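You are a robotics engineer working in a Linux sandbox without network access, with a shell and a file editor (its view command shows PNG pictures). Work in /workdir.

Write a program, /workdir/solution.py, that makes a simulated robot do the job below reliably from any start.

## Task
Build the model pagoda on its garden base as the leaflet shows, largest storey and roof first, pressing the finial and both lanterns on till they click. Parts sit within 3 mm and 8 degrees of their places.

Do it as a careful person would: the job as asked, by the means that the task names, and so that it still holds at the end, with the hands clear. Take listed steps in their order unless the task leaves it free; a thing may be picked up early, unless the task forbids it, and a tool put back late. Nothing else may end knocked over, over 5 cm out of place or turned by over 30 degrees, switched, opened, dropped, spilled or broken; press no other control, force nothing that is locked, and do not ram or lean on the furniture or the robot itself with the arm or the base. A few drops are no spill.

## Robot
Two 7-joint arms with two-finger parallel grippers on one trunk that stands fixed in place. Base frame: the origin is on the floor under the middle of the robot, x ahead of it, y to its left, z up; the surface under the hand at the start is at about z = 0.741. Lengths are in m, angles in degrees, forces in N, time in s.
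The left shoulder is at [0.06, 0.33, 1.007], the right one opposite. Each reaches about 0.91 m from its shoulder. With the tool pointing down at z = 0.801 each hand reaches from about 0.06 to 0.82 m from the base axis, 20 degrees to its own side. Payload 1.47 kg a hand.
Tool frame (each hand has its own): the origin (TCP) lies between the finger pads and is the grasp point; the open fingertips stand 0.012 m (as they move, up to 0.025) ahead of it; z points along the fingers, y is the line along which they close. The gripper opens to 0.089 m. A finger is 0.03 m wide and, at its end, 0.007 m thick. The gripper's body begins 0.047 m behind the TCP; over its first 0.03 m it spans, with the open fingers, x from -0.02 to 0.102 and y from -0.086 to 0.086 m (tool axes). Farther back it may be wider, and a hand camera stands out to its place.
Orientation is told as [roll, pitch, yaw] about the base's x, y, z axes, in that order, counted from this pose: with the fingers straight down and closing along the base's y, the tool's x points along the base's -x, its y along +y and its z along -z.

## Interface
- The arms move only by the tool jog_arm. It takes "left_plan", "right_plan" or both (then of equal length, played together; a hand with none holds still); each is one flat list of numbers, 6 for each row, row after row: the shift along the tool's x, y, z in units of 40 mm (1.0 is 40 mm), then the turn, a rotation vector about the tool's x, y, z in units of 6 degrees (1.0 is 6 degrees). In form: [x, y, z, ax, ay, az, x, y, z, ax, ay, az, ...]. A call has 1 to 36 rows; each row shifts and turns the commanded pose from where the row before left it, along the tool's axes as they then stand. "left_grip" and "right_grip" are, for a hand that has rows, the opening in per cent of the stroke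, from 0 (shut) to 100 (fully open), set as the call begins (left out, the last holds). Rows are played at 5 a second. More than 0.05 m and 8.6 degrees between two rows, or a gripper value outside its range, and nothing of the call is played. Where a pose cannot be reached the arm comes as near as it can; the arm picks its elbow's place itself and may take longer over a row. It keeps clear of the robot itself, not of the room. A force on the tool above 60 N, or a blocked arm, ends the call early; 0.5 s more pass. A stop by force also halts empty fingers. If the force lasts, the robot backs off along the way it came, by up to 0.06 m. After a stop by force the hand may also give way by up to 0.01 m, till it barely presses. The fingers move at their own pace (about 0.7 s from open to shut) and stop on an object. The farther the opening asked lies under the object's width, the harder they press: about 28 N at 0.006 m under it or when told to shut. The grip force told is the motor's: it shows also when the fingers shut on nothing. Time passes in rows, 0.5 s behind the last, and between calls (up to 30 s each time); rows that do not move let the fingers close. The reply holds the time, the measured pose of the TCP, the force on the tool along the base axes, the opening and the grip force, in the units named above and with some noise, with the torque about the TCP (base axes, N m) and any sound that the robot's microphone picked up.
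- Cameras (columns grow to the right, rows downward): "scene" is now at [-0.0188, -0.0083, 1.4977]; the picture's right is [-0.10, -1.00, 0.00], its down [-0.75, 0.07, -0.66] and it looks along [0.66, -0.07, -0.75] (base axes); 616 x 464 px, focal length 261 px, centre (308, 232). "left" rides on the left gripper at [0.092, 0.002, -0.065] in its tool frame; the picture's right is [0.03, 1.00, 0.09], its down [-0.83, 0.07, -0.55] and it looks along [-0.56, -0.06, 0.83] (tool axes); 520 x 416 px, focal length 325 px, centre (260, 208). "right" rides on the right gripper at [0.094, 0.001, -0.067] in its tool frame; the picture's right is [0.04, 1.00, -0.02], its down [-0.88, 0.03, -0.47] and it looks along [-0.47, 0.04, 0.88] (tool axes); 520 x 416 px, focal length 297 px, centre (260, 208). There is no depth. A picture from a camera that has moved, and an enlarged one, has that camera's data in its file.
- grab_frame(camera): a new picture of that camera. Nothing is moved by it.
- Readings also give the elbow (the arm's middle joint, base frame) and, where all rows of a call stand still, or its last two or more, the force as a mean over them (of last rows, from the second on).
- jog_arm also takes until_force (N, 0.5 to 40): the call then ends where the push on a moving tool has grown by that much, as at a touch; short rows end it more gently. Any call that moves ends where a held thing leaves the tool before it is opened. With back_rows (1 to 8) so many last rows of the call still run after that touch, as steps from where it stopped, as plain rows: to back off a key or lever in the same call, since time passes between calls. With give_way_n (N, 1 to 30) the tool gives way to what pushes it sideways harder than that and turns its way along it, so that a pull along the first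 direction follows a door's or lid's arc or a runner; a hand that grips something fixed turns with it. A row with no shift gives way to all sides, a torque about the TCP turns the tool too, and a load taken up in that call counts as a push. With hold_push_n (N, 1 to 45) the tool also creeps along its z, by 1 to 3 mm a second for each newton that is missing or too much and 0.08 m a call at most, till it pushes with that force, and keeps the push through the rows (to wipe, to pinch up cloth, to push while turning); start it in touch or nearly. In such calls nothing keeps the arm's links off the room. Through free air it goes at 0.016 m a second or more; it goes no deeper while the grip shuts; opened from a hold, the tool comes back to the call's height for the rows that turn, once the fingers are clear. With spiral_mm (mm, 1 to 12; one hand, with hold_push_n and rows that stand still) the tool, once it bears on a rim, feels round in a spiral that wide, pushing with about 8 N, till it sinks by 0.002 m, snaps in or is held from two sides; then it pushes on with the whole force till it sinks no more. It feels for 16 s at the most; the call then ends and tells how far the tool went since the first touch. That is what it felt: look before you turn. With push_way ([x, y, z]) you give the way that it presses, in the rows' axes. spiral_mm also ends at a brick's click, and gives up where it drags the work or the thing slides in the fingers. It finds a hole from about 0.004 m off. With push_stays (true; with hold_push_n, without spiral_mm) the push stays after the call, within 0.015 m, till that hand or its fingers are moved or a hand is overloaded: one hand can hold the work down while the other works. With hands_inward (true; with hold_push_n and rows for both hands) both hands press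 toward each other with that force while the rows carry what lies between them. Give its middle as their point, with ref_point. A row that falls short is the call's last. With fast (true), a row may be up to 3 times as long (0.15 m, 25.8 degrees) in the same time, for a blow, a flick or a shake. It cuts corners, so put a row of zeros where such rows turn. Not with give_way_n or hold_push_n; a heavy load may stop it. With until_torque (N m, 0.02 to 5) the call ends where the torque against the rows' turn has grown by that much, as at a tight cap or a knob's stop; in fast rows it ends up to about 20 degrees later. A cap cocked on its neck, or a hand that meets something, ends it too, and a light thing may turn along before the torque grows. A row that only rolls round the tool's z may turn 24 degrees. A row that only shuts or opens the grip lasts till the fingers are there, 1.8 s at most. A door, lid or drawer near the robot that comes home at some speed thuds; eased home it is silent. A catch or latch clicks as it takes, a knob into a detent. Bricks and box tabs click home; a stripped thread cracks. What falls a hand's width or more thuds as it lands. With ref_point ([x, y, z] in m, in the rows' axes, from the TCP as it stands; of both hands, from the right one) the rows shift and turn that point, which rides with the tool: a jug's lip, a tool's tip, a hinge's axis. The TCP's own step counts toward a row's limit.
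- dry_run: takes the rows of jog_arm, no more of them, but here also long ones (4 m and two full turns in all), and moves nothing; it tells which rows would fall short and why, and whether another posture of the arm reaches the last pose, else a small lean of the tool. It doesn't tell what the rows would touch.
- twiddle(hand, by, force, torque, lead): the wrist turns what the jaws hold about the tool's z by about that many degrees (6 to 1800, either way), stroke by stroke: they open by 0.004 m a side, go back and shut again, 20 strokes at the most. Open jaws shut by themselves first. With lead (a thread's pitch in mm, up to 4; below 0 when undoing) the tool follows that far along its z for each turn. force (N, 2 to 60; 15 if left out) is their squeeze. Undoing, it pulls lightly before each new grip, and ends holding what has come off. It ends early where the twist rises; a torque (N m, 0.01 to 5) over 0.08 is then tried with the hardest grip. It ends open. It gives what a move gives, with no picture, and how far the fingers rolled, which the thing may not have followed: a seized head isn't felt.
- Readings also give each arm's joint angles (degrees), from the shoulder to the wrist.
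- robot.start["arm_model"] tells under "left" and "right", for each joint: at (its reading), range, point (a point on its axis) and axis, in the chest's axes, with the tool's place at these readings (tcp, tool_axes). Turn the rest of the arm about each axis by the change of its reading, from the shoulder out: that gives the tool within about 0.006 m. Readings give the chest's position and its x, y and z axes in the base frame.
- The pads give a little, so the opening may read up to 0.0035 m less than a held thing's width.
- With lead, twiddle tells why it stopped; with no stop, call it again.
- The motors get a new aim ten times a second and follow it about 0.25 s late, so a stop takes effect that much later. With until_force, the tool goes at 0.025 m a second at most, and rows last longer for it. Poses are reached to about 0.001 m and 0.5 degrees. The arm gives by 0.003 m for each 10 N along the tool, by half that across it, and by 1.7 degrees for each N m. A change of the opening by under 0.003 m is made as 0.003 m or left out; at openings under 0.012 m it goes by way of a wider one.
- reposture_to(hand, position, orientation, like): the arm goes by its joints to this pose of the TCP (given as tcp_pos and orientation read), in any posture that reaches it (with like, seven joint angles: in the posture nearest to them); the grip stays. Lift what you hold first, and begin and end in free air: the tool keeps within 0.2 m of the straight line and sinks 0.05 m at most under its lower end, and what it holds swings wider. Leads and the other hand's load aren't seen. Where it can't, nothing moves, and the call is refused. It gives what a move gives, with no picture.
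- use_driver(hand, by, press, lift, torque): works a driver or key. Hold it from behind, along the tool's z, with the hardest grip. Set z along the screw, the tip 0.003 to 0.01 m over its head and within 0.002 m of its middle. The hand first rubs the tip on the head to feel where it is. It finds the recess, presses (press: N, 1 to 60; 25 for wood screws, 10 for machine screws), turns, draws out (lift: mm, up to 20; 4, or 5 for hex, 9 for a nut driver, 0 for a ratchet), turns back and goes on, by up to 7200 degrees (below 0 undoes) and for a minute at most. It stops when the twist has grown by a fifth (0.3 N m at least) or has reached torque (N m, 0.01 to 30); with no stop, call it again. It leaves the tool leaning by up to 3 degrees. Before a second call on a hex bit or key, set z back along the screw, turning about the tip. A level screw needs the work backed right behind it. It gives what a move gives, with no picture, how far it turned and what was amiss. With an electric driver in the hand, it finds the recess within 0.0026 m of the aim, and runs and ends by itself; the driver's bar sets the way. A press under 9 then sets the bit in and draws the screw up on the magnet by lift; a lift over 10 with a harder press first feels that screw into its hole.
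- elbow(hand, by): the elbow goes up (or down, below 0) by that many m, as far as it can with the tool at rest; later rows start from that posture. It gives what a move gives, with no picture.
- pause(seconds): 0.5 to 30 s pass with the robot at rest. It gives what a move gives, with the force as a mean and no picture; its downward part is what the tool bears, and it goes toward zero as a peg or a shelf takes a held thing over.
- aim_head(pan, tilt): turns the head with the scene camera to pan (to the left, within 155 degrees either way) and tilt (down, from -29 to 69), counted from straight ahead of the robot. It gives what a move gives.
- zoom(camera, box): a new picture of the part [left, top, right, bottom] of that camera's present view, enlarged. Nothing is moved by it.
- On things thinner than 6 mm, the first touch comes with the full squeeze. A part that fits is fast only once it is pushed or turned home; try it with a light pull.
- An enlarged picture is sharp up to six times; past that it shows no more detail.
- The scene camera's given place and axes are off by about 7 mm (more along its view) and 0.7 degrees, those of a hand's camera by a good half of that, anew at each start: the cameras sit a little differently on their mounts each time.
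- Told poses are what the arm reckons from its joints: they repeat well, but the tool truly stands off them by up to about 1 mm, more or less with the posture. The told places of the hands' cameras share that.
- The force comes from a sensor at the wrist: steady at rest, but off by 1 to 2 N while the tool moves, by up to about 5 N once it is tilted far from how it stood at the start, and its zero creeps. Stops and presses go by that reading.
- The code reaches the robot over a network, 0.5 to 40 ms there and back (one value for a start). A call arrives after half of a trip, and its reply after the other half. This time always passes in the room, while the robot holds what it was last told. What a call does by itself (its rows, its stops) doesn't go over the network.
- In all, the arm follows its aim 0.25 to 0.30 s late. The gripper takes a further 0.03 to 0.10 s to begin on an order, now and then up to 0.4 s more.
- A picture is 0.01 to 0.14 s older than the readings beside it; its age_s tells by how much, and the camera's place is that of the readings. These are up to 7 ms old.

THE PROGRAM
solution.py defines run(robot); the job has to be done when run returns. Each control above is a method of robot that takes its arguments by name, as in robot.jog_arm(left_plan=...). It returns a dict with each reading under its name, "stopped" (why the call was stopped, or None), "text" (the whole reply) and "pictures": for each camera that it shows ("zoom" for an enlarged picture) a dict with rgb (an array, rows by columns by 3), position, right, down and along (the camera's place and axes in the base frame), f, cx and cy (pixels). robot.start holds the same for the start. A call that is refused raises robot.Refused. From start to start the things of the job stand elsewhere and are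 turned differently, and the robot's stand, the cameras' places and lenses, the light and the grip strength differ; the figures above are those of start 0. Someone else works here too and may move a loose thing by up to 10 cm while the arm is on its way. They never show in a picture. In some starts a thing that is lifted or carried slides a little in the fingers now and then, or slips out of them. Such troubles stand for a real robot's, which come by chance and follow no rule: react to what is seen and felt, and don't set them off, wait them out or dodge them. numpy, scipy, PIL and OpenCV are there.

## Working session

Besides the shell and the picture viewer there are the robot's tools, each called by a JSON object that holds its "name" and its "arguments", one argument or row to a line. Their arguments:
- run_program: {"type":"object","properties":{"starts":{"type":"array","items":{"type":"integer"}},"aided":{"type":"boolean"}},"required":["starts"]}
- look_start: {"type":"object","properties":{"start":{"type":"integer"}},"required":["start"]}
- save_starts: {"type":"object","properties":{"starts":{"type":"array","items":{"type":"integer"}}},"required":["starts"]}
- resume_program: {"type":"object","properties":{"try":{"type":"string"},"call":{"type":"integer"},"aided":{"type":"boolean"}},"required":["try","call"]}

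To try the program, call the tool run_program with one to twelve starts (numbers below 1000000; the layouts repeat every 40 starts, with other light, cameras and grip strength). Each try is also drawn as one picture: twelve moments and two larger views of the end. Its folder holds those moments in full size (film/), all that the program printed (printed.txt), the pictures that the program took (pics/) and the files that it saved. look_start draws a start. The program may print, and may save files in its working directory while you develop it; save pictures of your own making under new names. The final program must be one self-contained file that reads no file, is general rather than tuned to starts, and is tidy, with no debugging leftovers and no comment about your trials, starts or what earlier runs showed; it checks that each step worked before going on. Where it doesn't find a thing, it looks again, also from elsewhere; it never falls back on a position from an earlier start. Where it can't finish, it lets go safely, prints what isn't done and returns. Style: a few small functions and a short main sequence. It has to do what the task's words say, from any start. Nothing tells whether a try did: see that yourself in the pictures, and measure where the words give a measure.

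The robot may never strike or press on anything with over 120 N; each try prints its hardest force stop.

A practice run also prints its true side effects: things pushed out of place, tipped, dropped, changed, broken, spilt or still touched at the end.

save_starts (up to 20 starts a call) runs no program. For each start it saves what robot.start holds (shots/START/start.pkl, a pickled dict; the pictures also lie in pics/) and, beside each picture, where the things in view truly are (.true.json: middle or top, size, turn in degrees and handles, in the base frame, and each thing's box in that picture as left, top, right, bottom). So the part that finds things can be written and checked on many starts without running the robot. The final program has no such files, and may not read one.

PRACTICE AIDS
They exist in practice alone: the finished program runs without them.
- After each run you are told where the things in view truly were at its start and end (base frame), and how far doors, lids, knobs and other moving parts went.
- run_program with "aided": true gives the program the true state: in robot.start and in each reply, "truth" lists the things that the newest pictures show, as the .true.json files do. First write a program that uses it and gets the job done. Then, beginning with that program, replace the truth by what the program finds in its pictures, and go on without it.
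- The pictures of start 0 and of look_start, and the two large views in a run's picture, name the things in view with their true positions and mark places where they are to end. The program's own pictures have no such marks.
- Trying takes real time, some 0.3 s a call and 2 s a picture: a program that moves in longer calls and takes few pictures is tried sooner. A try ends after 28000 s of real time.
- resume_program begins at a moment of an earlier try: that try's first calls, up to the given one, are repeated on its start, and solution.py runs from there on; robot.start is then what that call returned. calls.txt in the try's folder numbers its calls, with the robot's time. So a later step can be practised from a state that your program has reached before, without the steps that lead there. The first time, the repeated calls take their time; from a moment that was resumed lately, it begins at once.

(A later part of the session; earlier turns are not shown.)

```bash
cd /workdir && ls && wc -l src/*.py dev/*.py && cat src/a_geometry.py src/b_shapes.py
```

```text
bak
build.py
data
dev
ed.py
mk.py
mont.py
pics
runs
shots
solution.py
src
start0
tab.py
tab2.py
   160 src/a_geometry.py
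   165 src/b_shapes.py
   181 src/c_vision.py
    99 src/c_vmatch.py
    91 src/d_kinematics.py
   221 src/e_robot.py
   139 src/f_setup.py
   123 src/g_survey.py
    76 src/h_look.py
   145 src/i_plan.py
   185 src/j_act.py
    44 dev/dbg.py
    16 dev/e1.py
    40 dev/e2.py
    37 dev/e3.py
    36 dev/e4.py
     8 dev/env.py
    34 dev/f1.py
    75 dev/f2.py
    27 dev/f3.py
    27 dev/f4.py
     8 dev/f5.py
    16 dev/k1.py
    25 dev/lib.py
    21 dev/m_main.py
    25 dev/m_shapes.py
     8 dev/m_survey.py
    19 dev/r2.py
    54 dev/refine.py
    48 dev/shape.py
    29 dev/t1.py
    18 dev/t10.py
    22 dev/t2.py
     6 dev/t3.py
    15 dev/t4.py
    26 dev/t5.py
    30 dev/t6.py
    14 dev/t7.py
     7 dev/t8.py
    11 dev/t9.py
    62 dev/xlib.py
  2393 total
import contextlib
import copy
import functools
import heapq
import itertools
from dataclasses import dataclass, replace

import cv2
import numpy as np
from scipy.spatial.transform import Rotation

MM = 0.001
UP = np.array([0.0, 0.0, 1.0])
HANDS = ("left", "right")
OPEN = 0.089


class Trouble(Exception):
    """A step did not work."""


# ---------------------------------------------------------------- poses (4 x 4 matrices)

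def first(items):
    return items[0]


def unit(v):
    v = np.asarray(v, float)
    return v / np.maximum(np.linalg.norm(v, axis=-1, keepdims=True), 1e-12)


def frame(position=(0, 0, 0), axes=np.eye(3)):
    pose = np.eye(4)
    pose[:3, :3], pose[:3, 3] = axes, position
    return pose


def shift(x=0.0, y=0.0, z=0.0):
    return frame((x, y, z))


def turn(axis, degrees):
    i, j = {"x": (1, 2), "y": (2, 0), "z": (0, 1)}[axis]
    pose, angle = np.eye(4), np.radians(degrees)
    pose[i, i] = pose[j, j] = np.cos(angle)
    pose[j, i], pose[i, j] = np.sin(angle), -np.sin(angle)
    return pose


def twist(v):
    """The pose given by a shift and a rotation vector."""
    return frame(v[:3], Rotation.from_rotvec(v[3:6]).as_matrix())


def untwist(pose):
    return np.r_[pose[:3, 3], Rotation.from_matrix(pose[:3, :3]).as_rotvec()]


def inverse(pose):
    return frame(-pose[:3, :3].T @ pose[:3, 3], pose[:3, :3].T)


def apply(pose, points):
    return np.asarray(points, float) @ pose[:3, :3].T + pose[:3, 3]


def blend(a, b, share):
    return a @ twist(untwist(inverse(a) @ b) * share)


def apart(a, b):
    """Distance and angle between two poses."""
    v = untwist(inverse(a) @ b)
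    return np.linalg.norm(v[:3]), np.degrees(np.linalg.norm(v[3:]))


def angle(a, b):
    return np.degrees(np.arccos(np.clip(unit(a) @ unit(b), -1, 1)))


def bearing(v):
    return np.degrees(np.arctan2(v[1], v[0]))


def level(pose):
    return frame(pose[:3, 3]) @ turn("z", bearing(pose[:3, 0]))


def wrap(degrees, period=360.0):
    return (degrees + period / 2) % period - period / 2


# ---------------------------------------------------------------- meshes for seeing, boxes for keeping clear

class Mesh:
    """Coloured quadrilaterals with the edges between them; 'plain' faces only hide things."""

    def __init__(self, pieces, mm):
        points, faces, self.colours, lined = [], [], [], []
        for piece_points, piece_faces, colours, plain in pieces:
            faces += [[i + len(points) for i in face] for face in piece_faces]
            points += list(piece_points)
            self.colours += colours
            lined += [not plain] * len(piece_faces)
        self.points, self.faces = np.array(points, float) * mm, np.array(faces)
        self.colours = np.array(self.colours)
        corners = self.points[self.faces]
        self.normals = unit(np.cross(corners[:, 2] - corners[:, 0], corners[:, 3] - corners[:, 1]))
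        shared = {}
        for k in np.flatnonzero(lined):
            for i, j in zip(faces[k], np.roll(faces[k], 1)):
                if np.abs(self.points[i] - self.points[j]).max() > 1e-7:
                    shared.setdefault((min(i, j), max(i, j)), []).append(k)
        self.edges = np.array(list(shared)).reshape(-1, 2).astype(int)
        self.sides = np.array([(k[0], k[-1]) for k in shared.values()]).reshape(-1, 2).astype(int)
        a, b = self.sides.T
        self.border = a == b
        self.sharp = ((self.normals[a] * self.normals[b]).sum(1) < 0.8) | (self.colours[a] != self.colours[b])
        self.low, self.high = self.points.min(0), self.points.max(0)


def lathe(profile, colours, sides=4, at=(0, 0)):
    """Sweeps (radius, height) pairs round a square or a circle."""
    phase = (np.arange(sides) + 0.5) * 2 * np.pi / sides
    ring = np.c_[np.cos(phase), np.sin(phase)] * (2 ** 0.5 if sides == 4 else 1.002)
    points = [(at[0] + r * x, at[1] + r * y, z) for r, z in profile for x, y in ring]
    faces = [[k * sides + i, k * sides + (i + 1) % sides, (k + 1) * sides + (i + 1) % sides, (k + 1) * sides + i]
             for k in range(len(profile) - 1) for i in range(sides)]
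    return points, faces, list(np.repeat(np.broadcast_to(colours, len(profile) - 1), sides)), False


def patch(corners, colour, plain=False):
    return corners, [[0, 1, 2, 3]], [colour], plain


def box(x, y, z):
    """A box between these limits (mm; one number means either way), as the map from a cube."""
    limits = np.array([(-v, v) if np.isscalar(v) else sorted(v) for v in (x, y, z)]) * MM
    return frame(limits.mean(1), np.diag(np.ptp(limits, axis=1) / 2))


def box_faces(boxes):
    points, faces = lathe([(1, -1), (1, 1)], "any")[:2]
    cube = np.array(points)[faces + [[3, 2, 1, 0], [4, 5, 6, 7]]]
    return np.concatenate([apply(one, cube) for one in boxes])


def clearances(moving, fixed, most=20 * MM):
    """For each set of moving boxes and each fixed box, the gap between them (below 0: they overlap)."""
    offsets = moving[:, :, None, :3, 3] - fixed[:, :3, 3]
    spans = np.abs(moving[..., :3, :3]).sum(-1)[:, :, None] + np.abs(fixed[:, :3, :3]).sum(-1)
    k, a, b = np.nonzero((np.abs(offsets) - spans < most).all(-1))
    edges = np.concatenate([moving[k, a, :3, :3], fixed[b, :3, :3]], 2)
    ways = unit(edges.transpose(0, 2, 1))
    ways = np.concatenate([ways, unit(np.cross(ways[:, :3, None], ways[:, None, 3:]).reshape(-1, 9, 3) + 1e-9)], 1)
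    gaps = np.abs(ways @ offsets[k, a, b, :, None])[..., 0] - np.abs(ways @ edges).sum(2)
    result = np.full((len(moving), len(fixed)), most)
    np.minimum.at(result, (k, b), gaps.max(1))
    return result
# ---------------------------------------------------------------- the kit (mm at nominal size, from each foot up)

ROUND = 30


@dataclass
class Shape:
    pieces: list
    boxes: list
    colour: str = "any"
    period: int = 360      # it looks the same after a turn by so many degrees
    bands: tuple = ()      # where it can be gripped: (width, length, lowest, highest[, frame])
    seat: float = 0.0      # the height at which it bears the next part
    entry: float = 0.0     # how far above the seat that part first meets it
    leans: tuple = (0,)    # how far its axis leans in each way that it can rest


def tiers(*steps):
    """Stacked square boxes, each given by its half width and its top."""
    return [box(half, half, (low, high)) for (half, high), (_, low) in zip(steps, ((0, 0),) + steps)]


def by_the_ends(length):
    return length, 12, -6, 6, shift(z=length / 2 * MM) @ turn("x", 90)


def storey(half, height):
    top = height + 5.85
    walls = lathe([(5.25, 0), (half - 0.8, 0), (half, 0.8), (half, height), (9.35, height), (9.35, top - 1.2),
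                   (8.15, top), (6.45, top), (5.25, top - 1.2), (5.25, 0)], ["orange"] * 4 + ["wood"] * 4 + ["any"])
    columns, rows = ((-0.843, -0.414), (-0.3, 0.3), (0.414, 0.843)), ((0.752, 0.928), (0.194, 0.667), (0.119, 0.66))
    panels = [(*columns[k], *rows[0], "white") for k in range(3)] + [(*columns[k], *rows[1], "white") for k in (0, 2)]
    painted = [patch(apply(turn("z", side), np.array([(1, a, c), (1, b, c), (1, b, d), (1, a, d)])
                           * (half + 0.08, half, height)), colour)
               for a, b, c, d, colour in panels + [(*columns[1], *rows[2], "any")] for side in range(0, 360, 90)]
    return Shape([walls, *painted], tiers((half, height), (9.35, top)), "orange", 90,
                 ((2 * half, 2 * half, 0, height),), height, 5.9, (0, 90))


def roof(eave, held, colour):
    rim, inner = held + 3.5, held + 0.45
    profile = [(9.7, 0), (eave - 0.3, 0), (eave, 3.2), (rim, 13.65), (rim, 20.15), (inner + 1.2, 20.15), (inner, 18.9),
               (inner, 11.5), (9.7, 11.5), (9.7, 0)]
    colours = ["any", "any", "slate"] + [colour] * 4 + ["slate", "any"]
    return Shape([lathe(profile, colours)], tiers((eave, 8.5), ((eave + rim) / 2, 13.3), (rim, 20.15)), "slate", 90,
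                 ((2 * rim, 2 * rim, 13.6, 20.15),), 11.5, 8.65)


def stair():
    side = [(10.56, 0.8), (-10.56, 0.8), (-10.56, 5.7), (-5.25, 5.7), (-5.25, 9.6), (0, 9.6), (0, 13.4), (10.56, 13.4)]
    steps = ([(x, y, z) for x, z in side for y in (-14.4, 14.4)],
             [[i + 1, i, (i + 2) % 16, (i + 3) % 16] for i in range(0, 16, 2)], ["stone"] * 8, False)
    flanks = [patch([(a, 14.4 * s, 0), (b, 14.4 * s, 0), (b, 14.4 * s, z), (a, 14.4 * s, z)][::-s], "stone", True)
              for s in (-1, 1) for (a, z), (b, _) in zip(side[2::2], side[3::2])]
    return Shape([steps, *flanks], [box(10.6, 14.4, (0, 13.4))], "stone", 360, ((28.8, 16, 0, 11), (21.1, 28, 1, 5.7, turn("z", 90))))


def lantern():
    profile = [(3.1, 0), (8.65, 0), (8.65, 7.7), (4.3, 9.6), (4.3, 16.3), (7.7, 18.25), (7.7, 20.2), (5.8, 20.2),
               (5.8, 26.85), (10.1, 26.85), (10.1, 28.35), (2.9, 32.65), (2.9, 34.55), (0.55, 37.5), (0, 37.5)]
    return Shape([lathe(profile, ["stone"] * 7 + ["any"] + ["stone"] * 6, 20)], tiers((9.2, 31), (3, 37.5)),
                 "stone", ROUND, ((20.2, 8, 22, 34), (17.3, 8, 0, 8), by_the_ends(37.5)), leans=(0, 86))


def block():
    profile = [(4, 0), (10.75, 0), (11.52, 0.8), (11.52, 11.55), (2.8, 11.55), (2.8, 1.1), (4, 0)]
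    return Shape([lathe(profile, "gold")], tiers((11.52, 11.55)), "gold", 90, ((23.05, 23, 0, 11.5),), 11.55)


def ringed_spire():
    profile = [(2.8, 0), (8.65, 0), (8.65, 1.9), (4.5, 5.75), (4.5, 8), (7.85, 8), (7.85, 9.45), (6.3, 34.9),
               (6.3, 36.3), (4.5, 36.3), (4.5, 38.4), (2.8, 38.4), (2.8, 0)]
    colours = ["gold"] * 5 + ["any", "gold", "any"] + ["gold"] * 3 + ["any"]
    return Shape([lathe(profile, colours, 20)], tiers((8.65, 5), (7.4, 38.4)), "gold", ROUND, ((14.4, 8, 8, 36), by_the_ends(38.4)), 38.4,
                 leans=(0, 94))


def finial():
    profile = [(2.8, 0), (6.7, 0), (6.7, 8.65), (3.85, 10.55), (6.5, 14.4), (5.75, 18.25), (3.2, 21.2), (0.6, 24), (0, 24)]
    return Shape([lathe(profile, "gold", 20)], tiers((6.7, 20), (4, 24)), "gold", ROUND, ((13.4, 8, 0, 8.65), by_the_ends(24)),
                 leans=(0, 92))


def pillar():
    profile = [(0, 0), (4.8, 0), (4.8, 205), (2.2, 205), (2.2, 263), (0, 263)]
    return Shape([lathe(profile, ["wood"] * 3 + ["gold"] * 2, 20)], tiers((4.8, 205), (2.2, 263)), "gold", ROUND,
                 ((4.4, 8, 225, 263),))


def holder():
    return Shape([lathe([(19, 0), (19, 28), (5.6, 28), (5.6, 0)], "wood")], tiers((19, 28)), "wood", 90)


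def garden_base():
    ground = patch([(-98.9, -65.3, 13.4), (56.5, -65.3, 13.4), (56.5, 65.3, 13.4), (-98.9, 65.3, 13.4)], "gravel")
    plinth = lathe([(36.5, 13.4), (36.5, 24.9), (29.85, 24.9), (29.85, 27.2), (25.9, 27.2), (25.7, 24.8), (6.5, 24.8),
                    (5.2, 23.5), (5.2, 13.4)], ["stone"] * 7 + ["any"])
    pegs = [lathe([(2.8, 13.4), (2.8, 17.4), (2.3, 17.9), (0, 17.9)], "any", 12, (-81.6, y)) for y in (-48.2, 48.2)]
    recess = patch([(-58.7, -14.9, 13.45), (-36.5, -14.9, 13.45), (-36.5, 14.9, 13.45), (-58.7, 14.9, 13.45)], "any")
    boxes = [box((-100.2, 57.8), 66.6, (0, 13.4)), box(36.5, 36.5, (0, 24.9)), box(30, 30, (0, 27.2)),
             box((-85, -78), (45, 51), (0, 18)), box((-85, -78), (-51, -45), (0, 18))]
    return Shape([ground, plinth, *pegs, recess], boxes, "gravel", 360, (), 24.8, 2.4)


def cutting_mat():
    top = patch([(-114.3, -416, 0), (114.3, -416, 0), (114.3, 416, 0), (-114.3, 416, 0)], "any")
    return Shape([top], [box(114.5, 416.5, (-50, 0))])


def surroundings():
    """The desk, the leaflet and room for the desk's other things, counted from the garden base."""
    boxes = [box((-200, 460), 900, (-700, -7)), box((-460, -200), 900, (-700, -35)),
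             shift(0.1035, 0, -0.007) @ turn("y", 26) @ box((0, 150), (-495, -15), (-20, 310)),
             box((100, 190), (-60, 900), (-7, 22)), box((190, 460), 900, (-7, 150)), box((390, 460), 900, (0, 900)),
             box((-60, 190), (470, 900), (-7, 115)), box((-140, 190), (-900, -500), (-7, 40)),
             box((-460, 460), (-900, -780), (-700, 900)), box((-200, 460), (-900, -630), (220, 900))]
    return Shape([patch([(-200, -900, -7), (460, -900, -7), (460, 900, -7), (-200, 900, -7)], "any")], boxes)


def unexplored():
    """Room for the loose parts while none has been found."""
    return np.array([box(200, 550, (0, 55)), box((-10, 90), (-440, -330), (0, 290))])


def kit():
    """The parts in the leaflet's order."""
    halves, heights = (24.96, 22.56, 20.16, 17.76, 15.36, 11.52), (32.64, 25.92, 25.92, 25.92, 25.92)
    shapes = {"left lantern": lantern(), "right lantern": lantern(), "stair": stair()}
    for k in range(5):
        shapes[f"storey {k + 1}"] = storey(halves[k], heights[k])
        shapes[f"roof {k + 1}"] = roof(49.9 - 3.84 * k, halves[k + 1], "red" if k < 4 else "gold")
    return {**shapes, "pillar": pillar(), "spire block": block(), "ringed spire": ringed_spire(), "finial": finial()}


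class Thing:
    """A shape at its true size, and where it is."""

    def __init__(self, name, shape, scale=1.0, pose=None):
        self.name, self.shape, self.pose, self.mm = name, shape, pose, scale * MM
        self.mesh = Mesh(shape.pieces, self.mm)
        self.boxes = np.diag([scale, scale, scale, 1]) @ np.array(shape.boxes)
        self.middle = (self.mesh.low + self.mesh.high) / 2
        self.radius = np.linalg.norm(self.mesh.points - self.middle, axis=1).max()
        self.long = self.mesh.high[2] > 0.1

    def centre(self):
        return apply(self.pose, self.middle)

    def points(self):
        return apply(self.pose, self.mesh.points)

    def faces(self):
        return self.points()[self.mesh.faces]

    def top(self):
        return apply(self.pose, UP * self.mesh.high)

    def handle(self):
        """Centre and radius of the thing, or of its upper end if it is long."""
        return (self.top() - 0.035 * self.pose[:3, 2], 0.04) if self.long else (self.centre(), self.radius)

    def at(self, pose):
        twin = copy.copy(self)
        twin.pose = pose
        return twin
```

```bash
cd /workdir && cat src/c_vision.py src/c_vmatch.py
```

```text
# ---------------------------------------------------------------- pictures and edge fitting

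class View:
    """A picture with its camera's pose, and the faces of whatever may hide things in it."""

    def __init__(self, rgb, pose, f, centre, white, covers):
        self.rgb, self.pose, self.f, self.centre, self.white, self.covers = rgb, pose, f, centre, white, covers
        self.size = np.array(rgb.shape[1::-1])

    def tones(self):
        return cv2.GaussianBlur(np.sqrt(self.rgb.astype(np.float32) + 12) * 20, (0, 0), 0.8)

    def project(self, points):
        p = apply(inverse(self.pose), points)
        return self.centre + self.f * p[..., :2] / np.maximum(p[..., 2:], 1e-3)

    def rays(self, pixels):
        d = (np.asarray(pixels, float) - self.centre) / self.f
        return np.concatenate([d, np.ones_like(d[..., :1])], -1) @ self.pose[:3, :3].T

    def on_level(self, pixels, height):
        d = self.rays(pixels)
        return self.pose[:3, 3] + d * (height - self.pose[2, 3]) / np.minimum(d[..., 2:], -1e-3)

    def inside(self, pixels, margin=3):
        return ((pixels >= margin) & (pixels <= self.size - 1 - margin)).all(-1)

    def pixel_size(self, point):
        return np.maximum(apply(inverse(self.pose), point)[..., 2], 0.02) / self.f

    def crop(self, point, pixel_size, half):
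        """The part of the view round a point, with pixels of the given size there."""
        factor, middle = self.pixel_size(point) / pixel_size, self.project(point)
        side = int(round((2 * half + 1) / factor))
        factor = (2 * half + 1) / side
        rgb = cv2.resize(cv2.getRectSubPix(self.rgb, (side, side), tuple(middle)), (2 * half + 1,) * 2,
                         interpolation=cv2.INTER_AREA if factor < 1 else cv2.INTER_CUBIC)
        return View(rgb, self.pose, self.f * factor, half + (self.centre - middle) * factor, self.white, self.covers)


def sample(image, pixels):
    flat = np.asarray(pixels, np.float32).reshape(len(pixels), -1, 2)
    values = cv2.remap(image, flat, None, cv2.INTER_LINEAR, borderMode=cv2.BORDER_REPLICATE)
    return values.reshape(np.shape(pixels)[:-1] + image.shape[2:])


def first_hit(quads, rays):
    """Depth and index of the nearest quadrilateral that each ray meets from its front (camera frame, z = 1)."""
    depth, index = np.full(len(rays), np.inf), np.full(len(rays), -1)
    normals = np.cross(quads[:, 2] - quads[:, 0], quads[:, 3] - quads[:, 1])
    offsets = (normals * quads.mean(1)).sum(1)
    flat = quads[..., :2] / np.maximum(quads[..., 2:], 1e-3)
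    near = np.flatnonzero((offsets < 0) & (quads[..., 2].max(1) > 0.01)
                          & (flat.max(1) >= rays[:, :2].min(0, initial=9)).all(1)
                          & (flat.min(1) <= rays[:, :2].max(0, initial=-9)).all(1))
    if len(near):
        walls = np.cross(quads[near], np.roll(quads[near], -1, 1))
        within = np.logical_and.reduce([rays @ walls[:, k].T <= 1e-15 for k in range(4)])
        ray, face = np.nonzero(within)
        face = near[face]
        hits = offsets[face] / np.minimum((normals[face] * rays[ray]).sum(1), -1e-15)
        order = np.argsort(-hits)
        depth[ray[order]], index[ray[order]] = hits[order], face[order]
    return depth, index


def seen_from(view, points, quads, slack):
    """Which of the points (base frame) no quadrilateral hides."""
    to_camera = inverse(view.pose)
    p = apply(to_camera, points)
    return first_hit(apply(to_camera, quads), p / np.maximum(p[:, 2:], 1e-3))[0] > p[:, 2] - slack


def outline(view, thing, covers=(), count=400):
    """Points on the edges that the view shows of a thing, and the edges' directions, in the thing's frame."""
    mesh, points = thing.mesh, thing.points()
    eye = apply(inverse(thing.pose), view.pose[:3, 3])
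    a, b = ((mesh.normals * (eye - mesh.points[mesh.faces[:, 0]])).sum(1) > 0)[mesh.sides.T]
    edges = mesh.edges[(a != b) | ((mesh.sharp | mesh.border) & a)]
    ends = view.project(points)[edges]
    run = np.r_[0, np.cumsum(np.minimum(np.linalg.norm(ends[:, 1] - ends[:, 0], axis=1), 2000) + 1e-9)]
    stops = np.arange(0.7, run[-1], max(2.0, run[-1] / count))
    k = np.searchsorted(run, stops) - 1
    begin, end = mesh.points[edges[k].T]
    spots = begin + (end - begin) * ((stops - run[k]) / (run[k + 1] - run[k]))[:, None]
    placed = apply(thing.pose, spots)
    keep = view.inside(view.project(placed))
    for quads, slack in ((points[mesh.faces], 0.4 * MM), (covers, 1.0 * MM)):
        if len(quads):
            keep[keep] = seen_from(view, placed[keep], quads, slack)
    return spots[keep], unit(end - begin)[keep]


def across(view, pose, points, tangents):
    """Pixels of edge points, and the directions across the edges in the picture."""
    pixels = view.project(apply(pose, points))
    along = unit(view.project(apply(pose, points + tangents * 1e-4)) - pixels)
    return pixels, along[:, ::-1] * (1, -1)


def edge_offsets(view, pixels, normals, reach):
    """How far along each normal the likeliest edge lies (pixels), and how clear it is (0 to 1)."""
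    steps = np.arange(-int(reach) - 3, int(reach) + 4)
    sideways = normals[:, ::-1] * (1, -1)
    grid = (pixels[:, None, None] + steps[:, None, None] * normals[:, None, None]
            + np.array([-3, -1.5, 0, 1.5, 3])[:, None] * sideways[:, None, None])
    tones = sample(view.tones, grid)
    slope = np.linalg.norm((tones[:, 2:] - tones[:, :-2]).mean(2), axis=2) / 2
    skew = np.linalg.norm(tones[:, 1:-1, 3] - tones[:, 1:-1, 1], axis=2) / 3
    before, here, after = slope[:, :-2], slope[:, 1:-1], slope[:, 2:]
    clear = here ** 2 / (here ** 2 + 9 + 6 * skew[:, 1:-1] ** 2) * ((here >= before) & (here > after))
    places = steps[2:-2] + np.clip(0.5 * (after - before) / np.maximum(2 * here - before - after, 1e-6), -1, 1)
    best = (clear * here ** 0.6 * np.exp(-(places / reach) ** 2)).argmax(1)
    rows = np.arange(len(pixels))
    return places[rows, best], clear[rows, best]


class Sighting:
    """The picture's edges that lie nearest to a thing's outline."""

    def __init__(self, view, thing, others, reach):
        self.view, self.thing = view, thing
        self.points, tangents = outline(view, thing, covers_of(view, thing, others))
        pixels, self.normals = across(view, thing.pose, self.points, tangents)
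        self.sizes = view.pixel_size(apply(thing.pose, self.points))
        self.reach, offsets, self.clear = 2.0, np.zeros(0), np.zeros(0)
        if len(pixels):
            self.reach = max(2.0, reach / np.median(self.sizes))
            offsets, self.clear = edge_offsets(view, pixels, self.normals, self.reach)
        self.found = pixels + self.normals * offsets[:, None]
        self.weights = self.clear / (0.16 + (0.1 * MM / self.sizes) ** 2) * 30 / (30 + len(pixels))

    def misses(self):
        return ((self.view.project(apply(self.thing.pose, self.points)) - self.found) * self.normals).sum(1)


def covers_of(view, thing, others):
    """The faces, of the robot and of other things, that lie near the line of sight to a thing."""
    eye, centre = view.pose[:3, 3], thing.centre()
    near = [other.faces() for other in others if other.mesh is not thing.mesh and other.pose is not None
            and np.linalg.norm(np.cross(other.centre() - eye, unit(centre - eye))) < other.radius + thing.radius]
    return np.concatenate([view.covers] + near)


def adjust(arrange, x, spreads, sightings, tolerance=0.3):
    """One robust least-squares step; arrange(x) puts things and cameras in place, x is 0 within its spreads."""
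    def misses(values):
        arrange(values)
        return np.concatenate([sighting.misses() for sighting in sightings])

    now, step, eye = misses(x), np.zeros(len(x)), np.eye(len(x))
    slopes = np.array([(misses(x + row * spreads * 1e-3) - now) * 1e3 for row in eye])
    weights = np.concatenate([sighting.weights for sighting in sightings])
    widths = np.concatenate([np.full(len(s.points), s.reach * tolerance) for s in sightings])
    for k in range(6):
        trusted = slopes * weights / (1 + ((now + step @ slopes) / widths / (2 if k < 2 else 1)) ** 2) ** 2
        step = -np.linalg.solve(trusted @ slopes.T + eye, trusted @ now + x / spreads)
    arrange(x + step * spreads)
    return x + step * spreads


def fit(freedoms, views, others=(), reaches=(2.0, 1.5, 1.0, 0.7, 0.5)):
    """Moves things onto their edges in the views; each has a pivot and six spreads (mm, degrees) about it.
    The views may shift a little too, and are returned so."""
    things, views = [thing for thing, _, _ in freedoms], [copy.copy(view) for view in views if view.tones.size]
    poses, eyes = [thing.pose for thing in things], [view.pose for view in views]
    spreads = np.concatenate([np.r_[np.multiply(s[:3], MM), np.radians(s[3:])] for _, _, s in freedoms]
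                             + [np.full(3 * len(views), 0.5 * MM)])

    def arrange(x):
        for (thing, pivot, _), pose, motion in zip(freedoms, poses, x[:6 * len(things)].reshape(-1, 6)):
            thing.pose = pivot @ twist(motion) @ inverse(pivot) @ pose
        for view, eye, offset in zip(views, eyes, x[6 * len(things):].reshape(-1, 3)):
            view.pose = frame(offset) @ eye

    x = np.zeros(len(spreads))
    for reach in reaches:
        x = adjust(arrange, x, spreads, [Sighting(view, thing, [*things, *others], reach * MM)
                                         for view in views for thing in things])
    return views
# ---------------------------------------------------------------- recognising things

# Colours against the plinth's grey: log red/green, log blue/green, log brightness, then the spread of each.
PALETTE = {
    "orange": (0.7, -0.2, -0.42, 0.15, 0.3, 0.5), "red": (0.7, -0.1, -0.55, 0.17, 0.25, 0.5),
    "gold": (0.24, -1.0, -0.55, 0.16, 0.36, 0.65), "wood": (0.26, -0.4, -0.15, 0.1, 0.16, 0.45),
    "stone": (0, -0.01, -0.25, 0.07, 0.07, 0.5), "slate": (-0.03, 0.05, -0.75, 0.07, 0.07, 0.3),
    "gravel": (0.03, -0.07, 0.12, 0.1, 0.1, 0.4), "white": (0.07, -0.1, -0.45, 0.14, 0.1, 0.5)}
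WAYS = 8


def greenish(rgb):
    return (rgb[..., 1] > 1.15 * rgb[..., 0] + 5) & (rgb[..., 1] > 0.9 * rgb[..., 2])


def hues(view, rgb):
    red, green, blue = np.moveaxis(np.log(rgb / view.white + 0.05).astype(np.float32), -1, 0)
    return np.stack([red - green, blue - green, (red + green) / 2], -1)


def likeness(view, rgb, colours):
    """How well each pixel suits each of the colours (0 to 1)."""
    palette = np.float32([PALETTE[colour] for colour in colours])
    return 1 / (1 + ((((hues(view, rgb)[..., None, :] - palette[:, :3]) / palette[:, 3:]) ** 2).sum(-1) / 5) ** 2)


def edge_strengths(image):
    """Per pixel: how clear an edge runs there in each direction (0 to 1)."""
    dx, dy = (np.atleast_3d(cv2.Sobel(image, -1, k, 1 - k, scale=1 / 8)) for k in (1, 0))
    xx, xy, yy = ((a * b).sum(2, keepdims=True) for a, b in ((dx, dx), (dx, dy), (dy, dy)))
    cos, sin = (f(np.arange(WAYS, dtype=np.float32) * np.pi / WAYS) for f in (np.cos, np.sin))
    slope = xx * cos ** 2 + 2 * xy * cos * sin + yy * sin ** 2
    return slope / (slope + 14 + 10 * (xx + yy - slope))


def evidence(view, colours, main):
    """Per pixel: edges, of the picture or of its patches of the main colour; then the likeness to each colour."""
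    tints = likeness(view, view.rgb, colours)
    patches = cv2.morphologyEx(tints[..., colours.index(main)], cv2.MORPH_CLOSE, np.ones((5, 5)))
    edges = np.maximum(edge_strengths(view.tones), edge_strengths(cv2.GaussianBlur(patches ** 2 * 45, (0, 0), 1.0)))
    return np.concatenate([edges, tints], 2)


def template(view, thing, covers, colours):
    """Where in the view's evidence to look up the thing: its edges (kinds 0 to 3, by direction), its colours (4),
    and its main colour round about it (5)."""
    pixels, normals = across(view, thing.pose, *outline(view, thing, covers, 150))
    ways = np.round(np.arctan2(normals[:, 1], normals[:, 0]) / np.pi * WAYS) % WAYS
    corners = view.project(thing.points())
    grid = np.stack(np.meshgrid(*np.linspace(corners.min(0) - 4, corners.max(0) + 4, 12).T), -1).reshape(-1, 2)
    grid = grid[view.inside(grid)]
    faces = first_hit(apply(inverse(view.pose), np.concatenate([thing.faces(), covers])),
                      np.c_[(grid - view.centre) / view.f, np.ones(len(grid))])[1]
    names = np.r_[thing.mesh.colours, ["any"] * len(covers) + [thing.shape.colour]][faces]
    spots = np.c_[grid, WAYS + np.searchsorted(colours, names), 4 + (faces < 0)]
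    return np.r_[np.c_[pixels, ways, ways // 2], spots[names != "any"]]


def match(thing, views, poses, offsets, pixel_size, others=()):
    """Of these poses, each shifted by any of the offsets, the one that the views bear out best, with its score."""
    centre, colours = apply(poses[0], thing.middle), sorted(set(thing.mesh.colours) - {"any"})
    half = int(1.5 * (thing.radius + np.linalg.norm(offsets, axis=1).max()) / pixel_size) + 8
    strides = np.array([1, 2 * half + 1]) * (WAYS + len(colours))
    sums, counts = np.zeros((len(poses), 6, len(offsets))), np.zeros((len(poses), 6, 1))
    for view in views:
        if view.inside(view.project(apply(poses[0], thing.mesh.points))).mean() > 0.15:
            crop = view.crop(centre, pixel_size, half)
            table = evidence(crop, colours, thing.shape.colour).ravel()
            covers = covers_of(crop, thing.at(poses[0]), others)
            moves, back = np.unique(np.round(crop.project(centre + offsets) - half) @ strides, return_inverse=True)
            for k, pose in enumerate(poses):
                spots = template(crop, thing.at(pose), covers, colours)
                spots = spots[view.inside((spots[:, :2] - crop.centre) * view.f / crop.f + view.centre)]
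                places = (np.round(spots[:, :2]) @ strides + spots[:, 2])[:, None] + moves
                kinds = np.float32(spots[:, 3] == np.arange(6)[:, None])
                sums[k] += (kinds @ table.take(places.astype(int), mode="clip"))[:, back]
                counts[k] += kinds.sum(1, keepdims=True)
    shares, weights = (sums + 0.6) / (counts + 4), np.sqrt(counts[:, :4] + 4)
    edges = np.exp((np.log(shares[:, :4]) * weights).sum(1) / weights.sum(1))
    scores = edges * np.sqrt(shares[:, 4] * (1 - 0.95 * shares[:, 5] ** 2))
    k, j = np.unravel_index(scores.argmax(), scores.shape)
    MARK(edges[k, j], shares[k, 4, j], shares[k, 5, j])
    return scores[k, j], frame(offsets[j]) @ poses[k]


def certainty(thing, views, others=()):
    return match(thing, views, [thing.pose], np.zeros((1, 3)), min(0.65 * MM, thing.radius / 30), others)[0]


def ball(radius, step, rise=0.0):
    """Offsets on a grid, out to the radius sideways and to the rise up and down."""
    flat, tall = (np.arange(-int(r / step), int(r / step) + 1) * step for r in (radius, rise))
    grid = np.stack(np.meshgrid(flat, flat, tall), -1).reshape(-1, 3)
    return grid[np.hypot(*grid.T[:2]) <= radius * 1.01]


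def about(thing, motion):
    """The thing's pose after a turn about its centre, in the base frame's axes."""
    return frame(thing.centre()) @ motion @ frame(-thing.centre()) @ thing.pose
```

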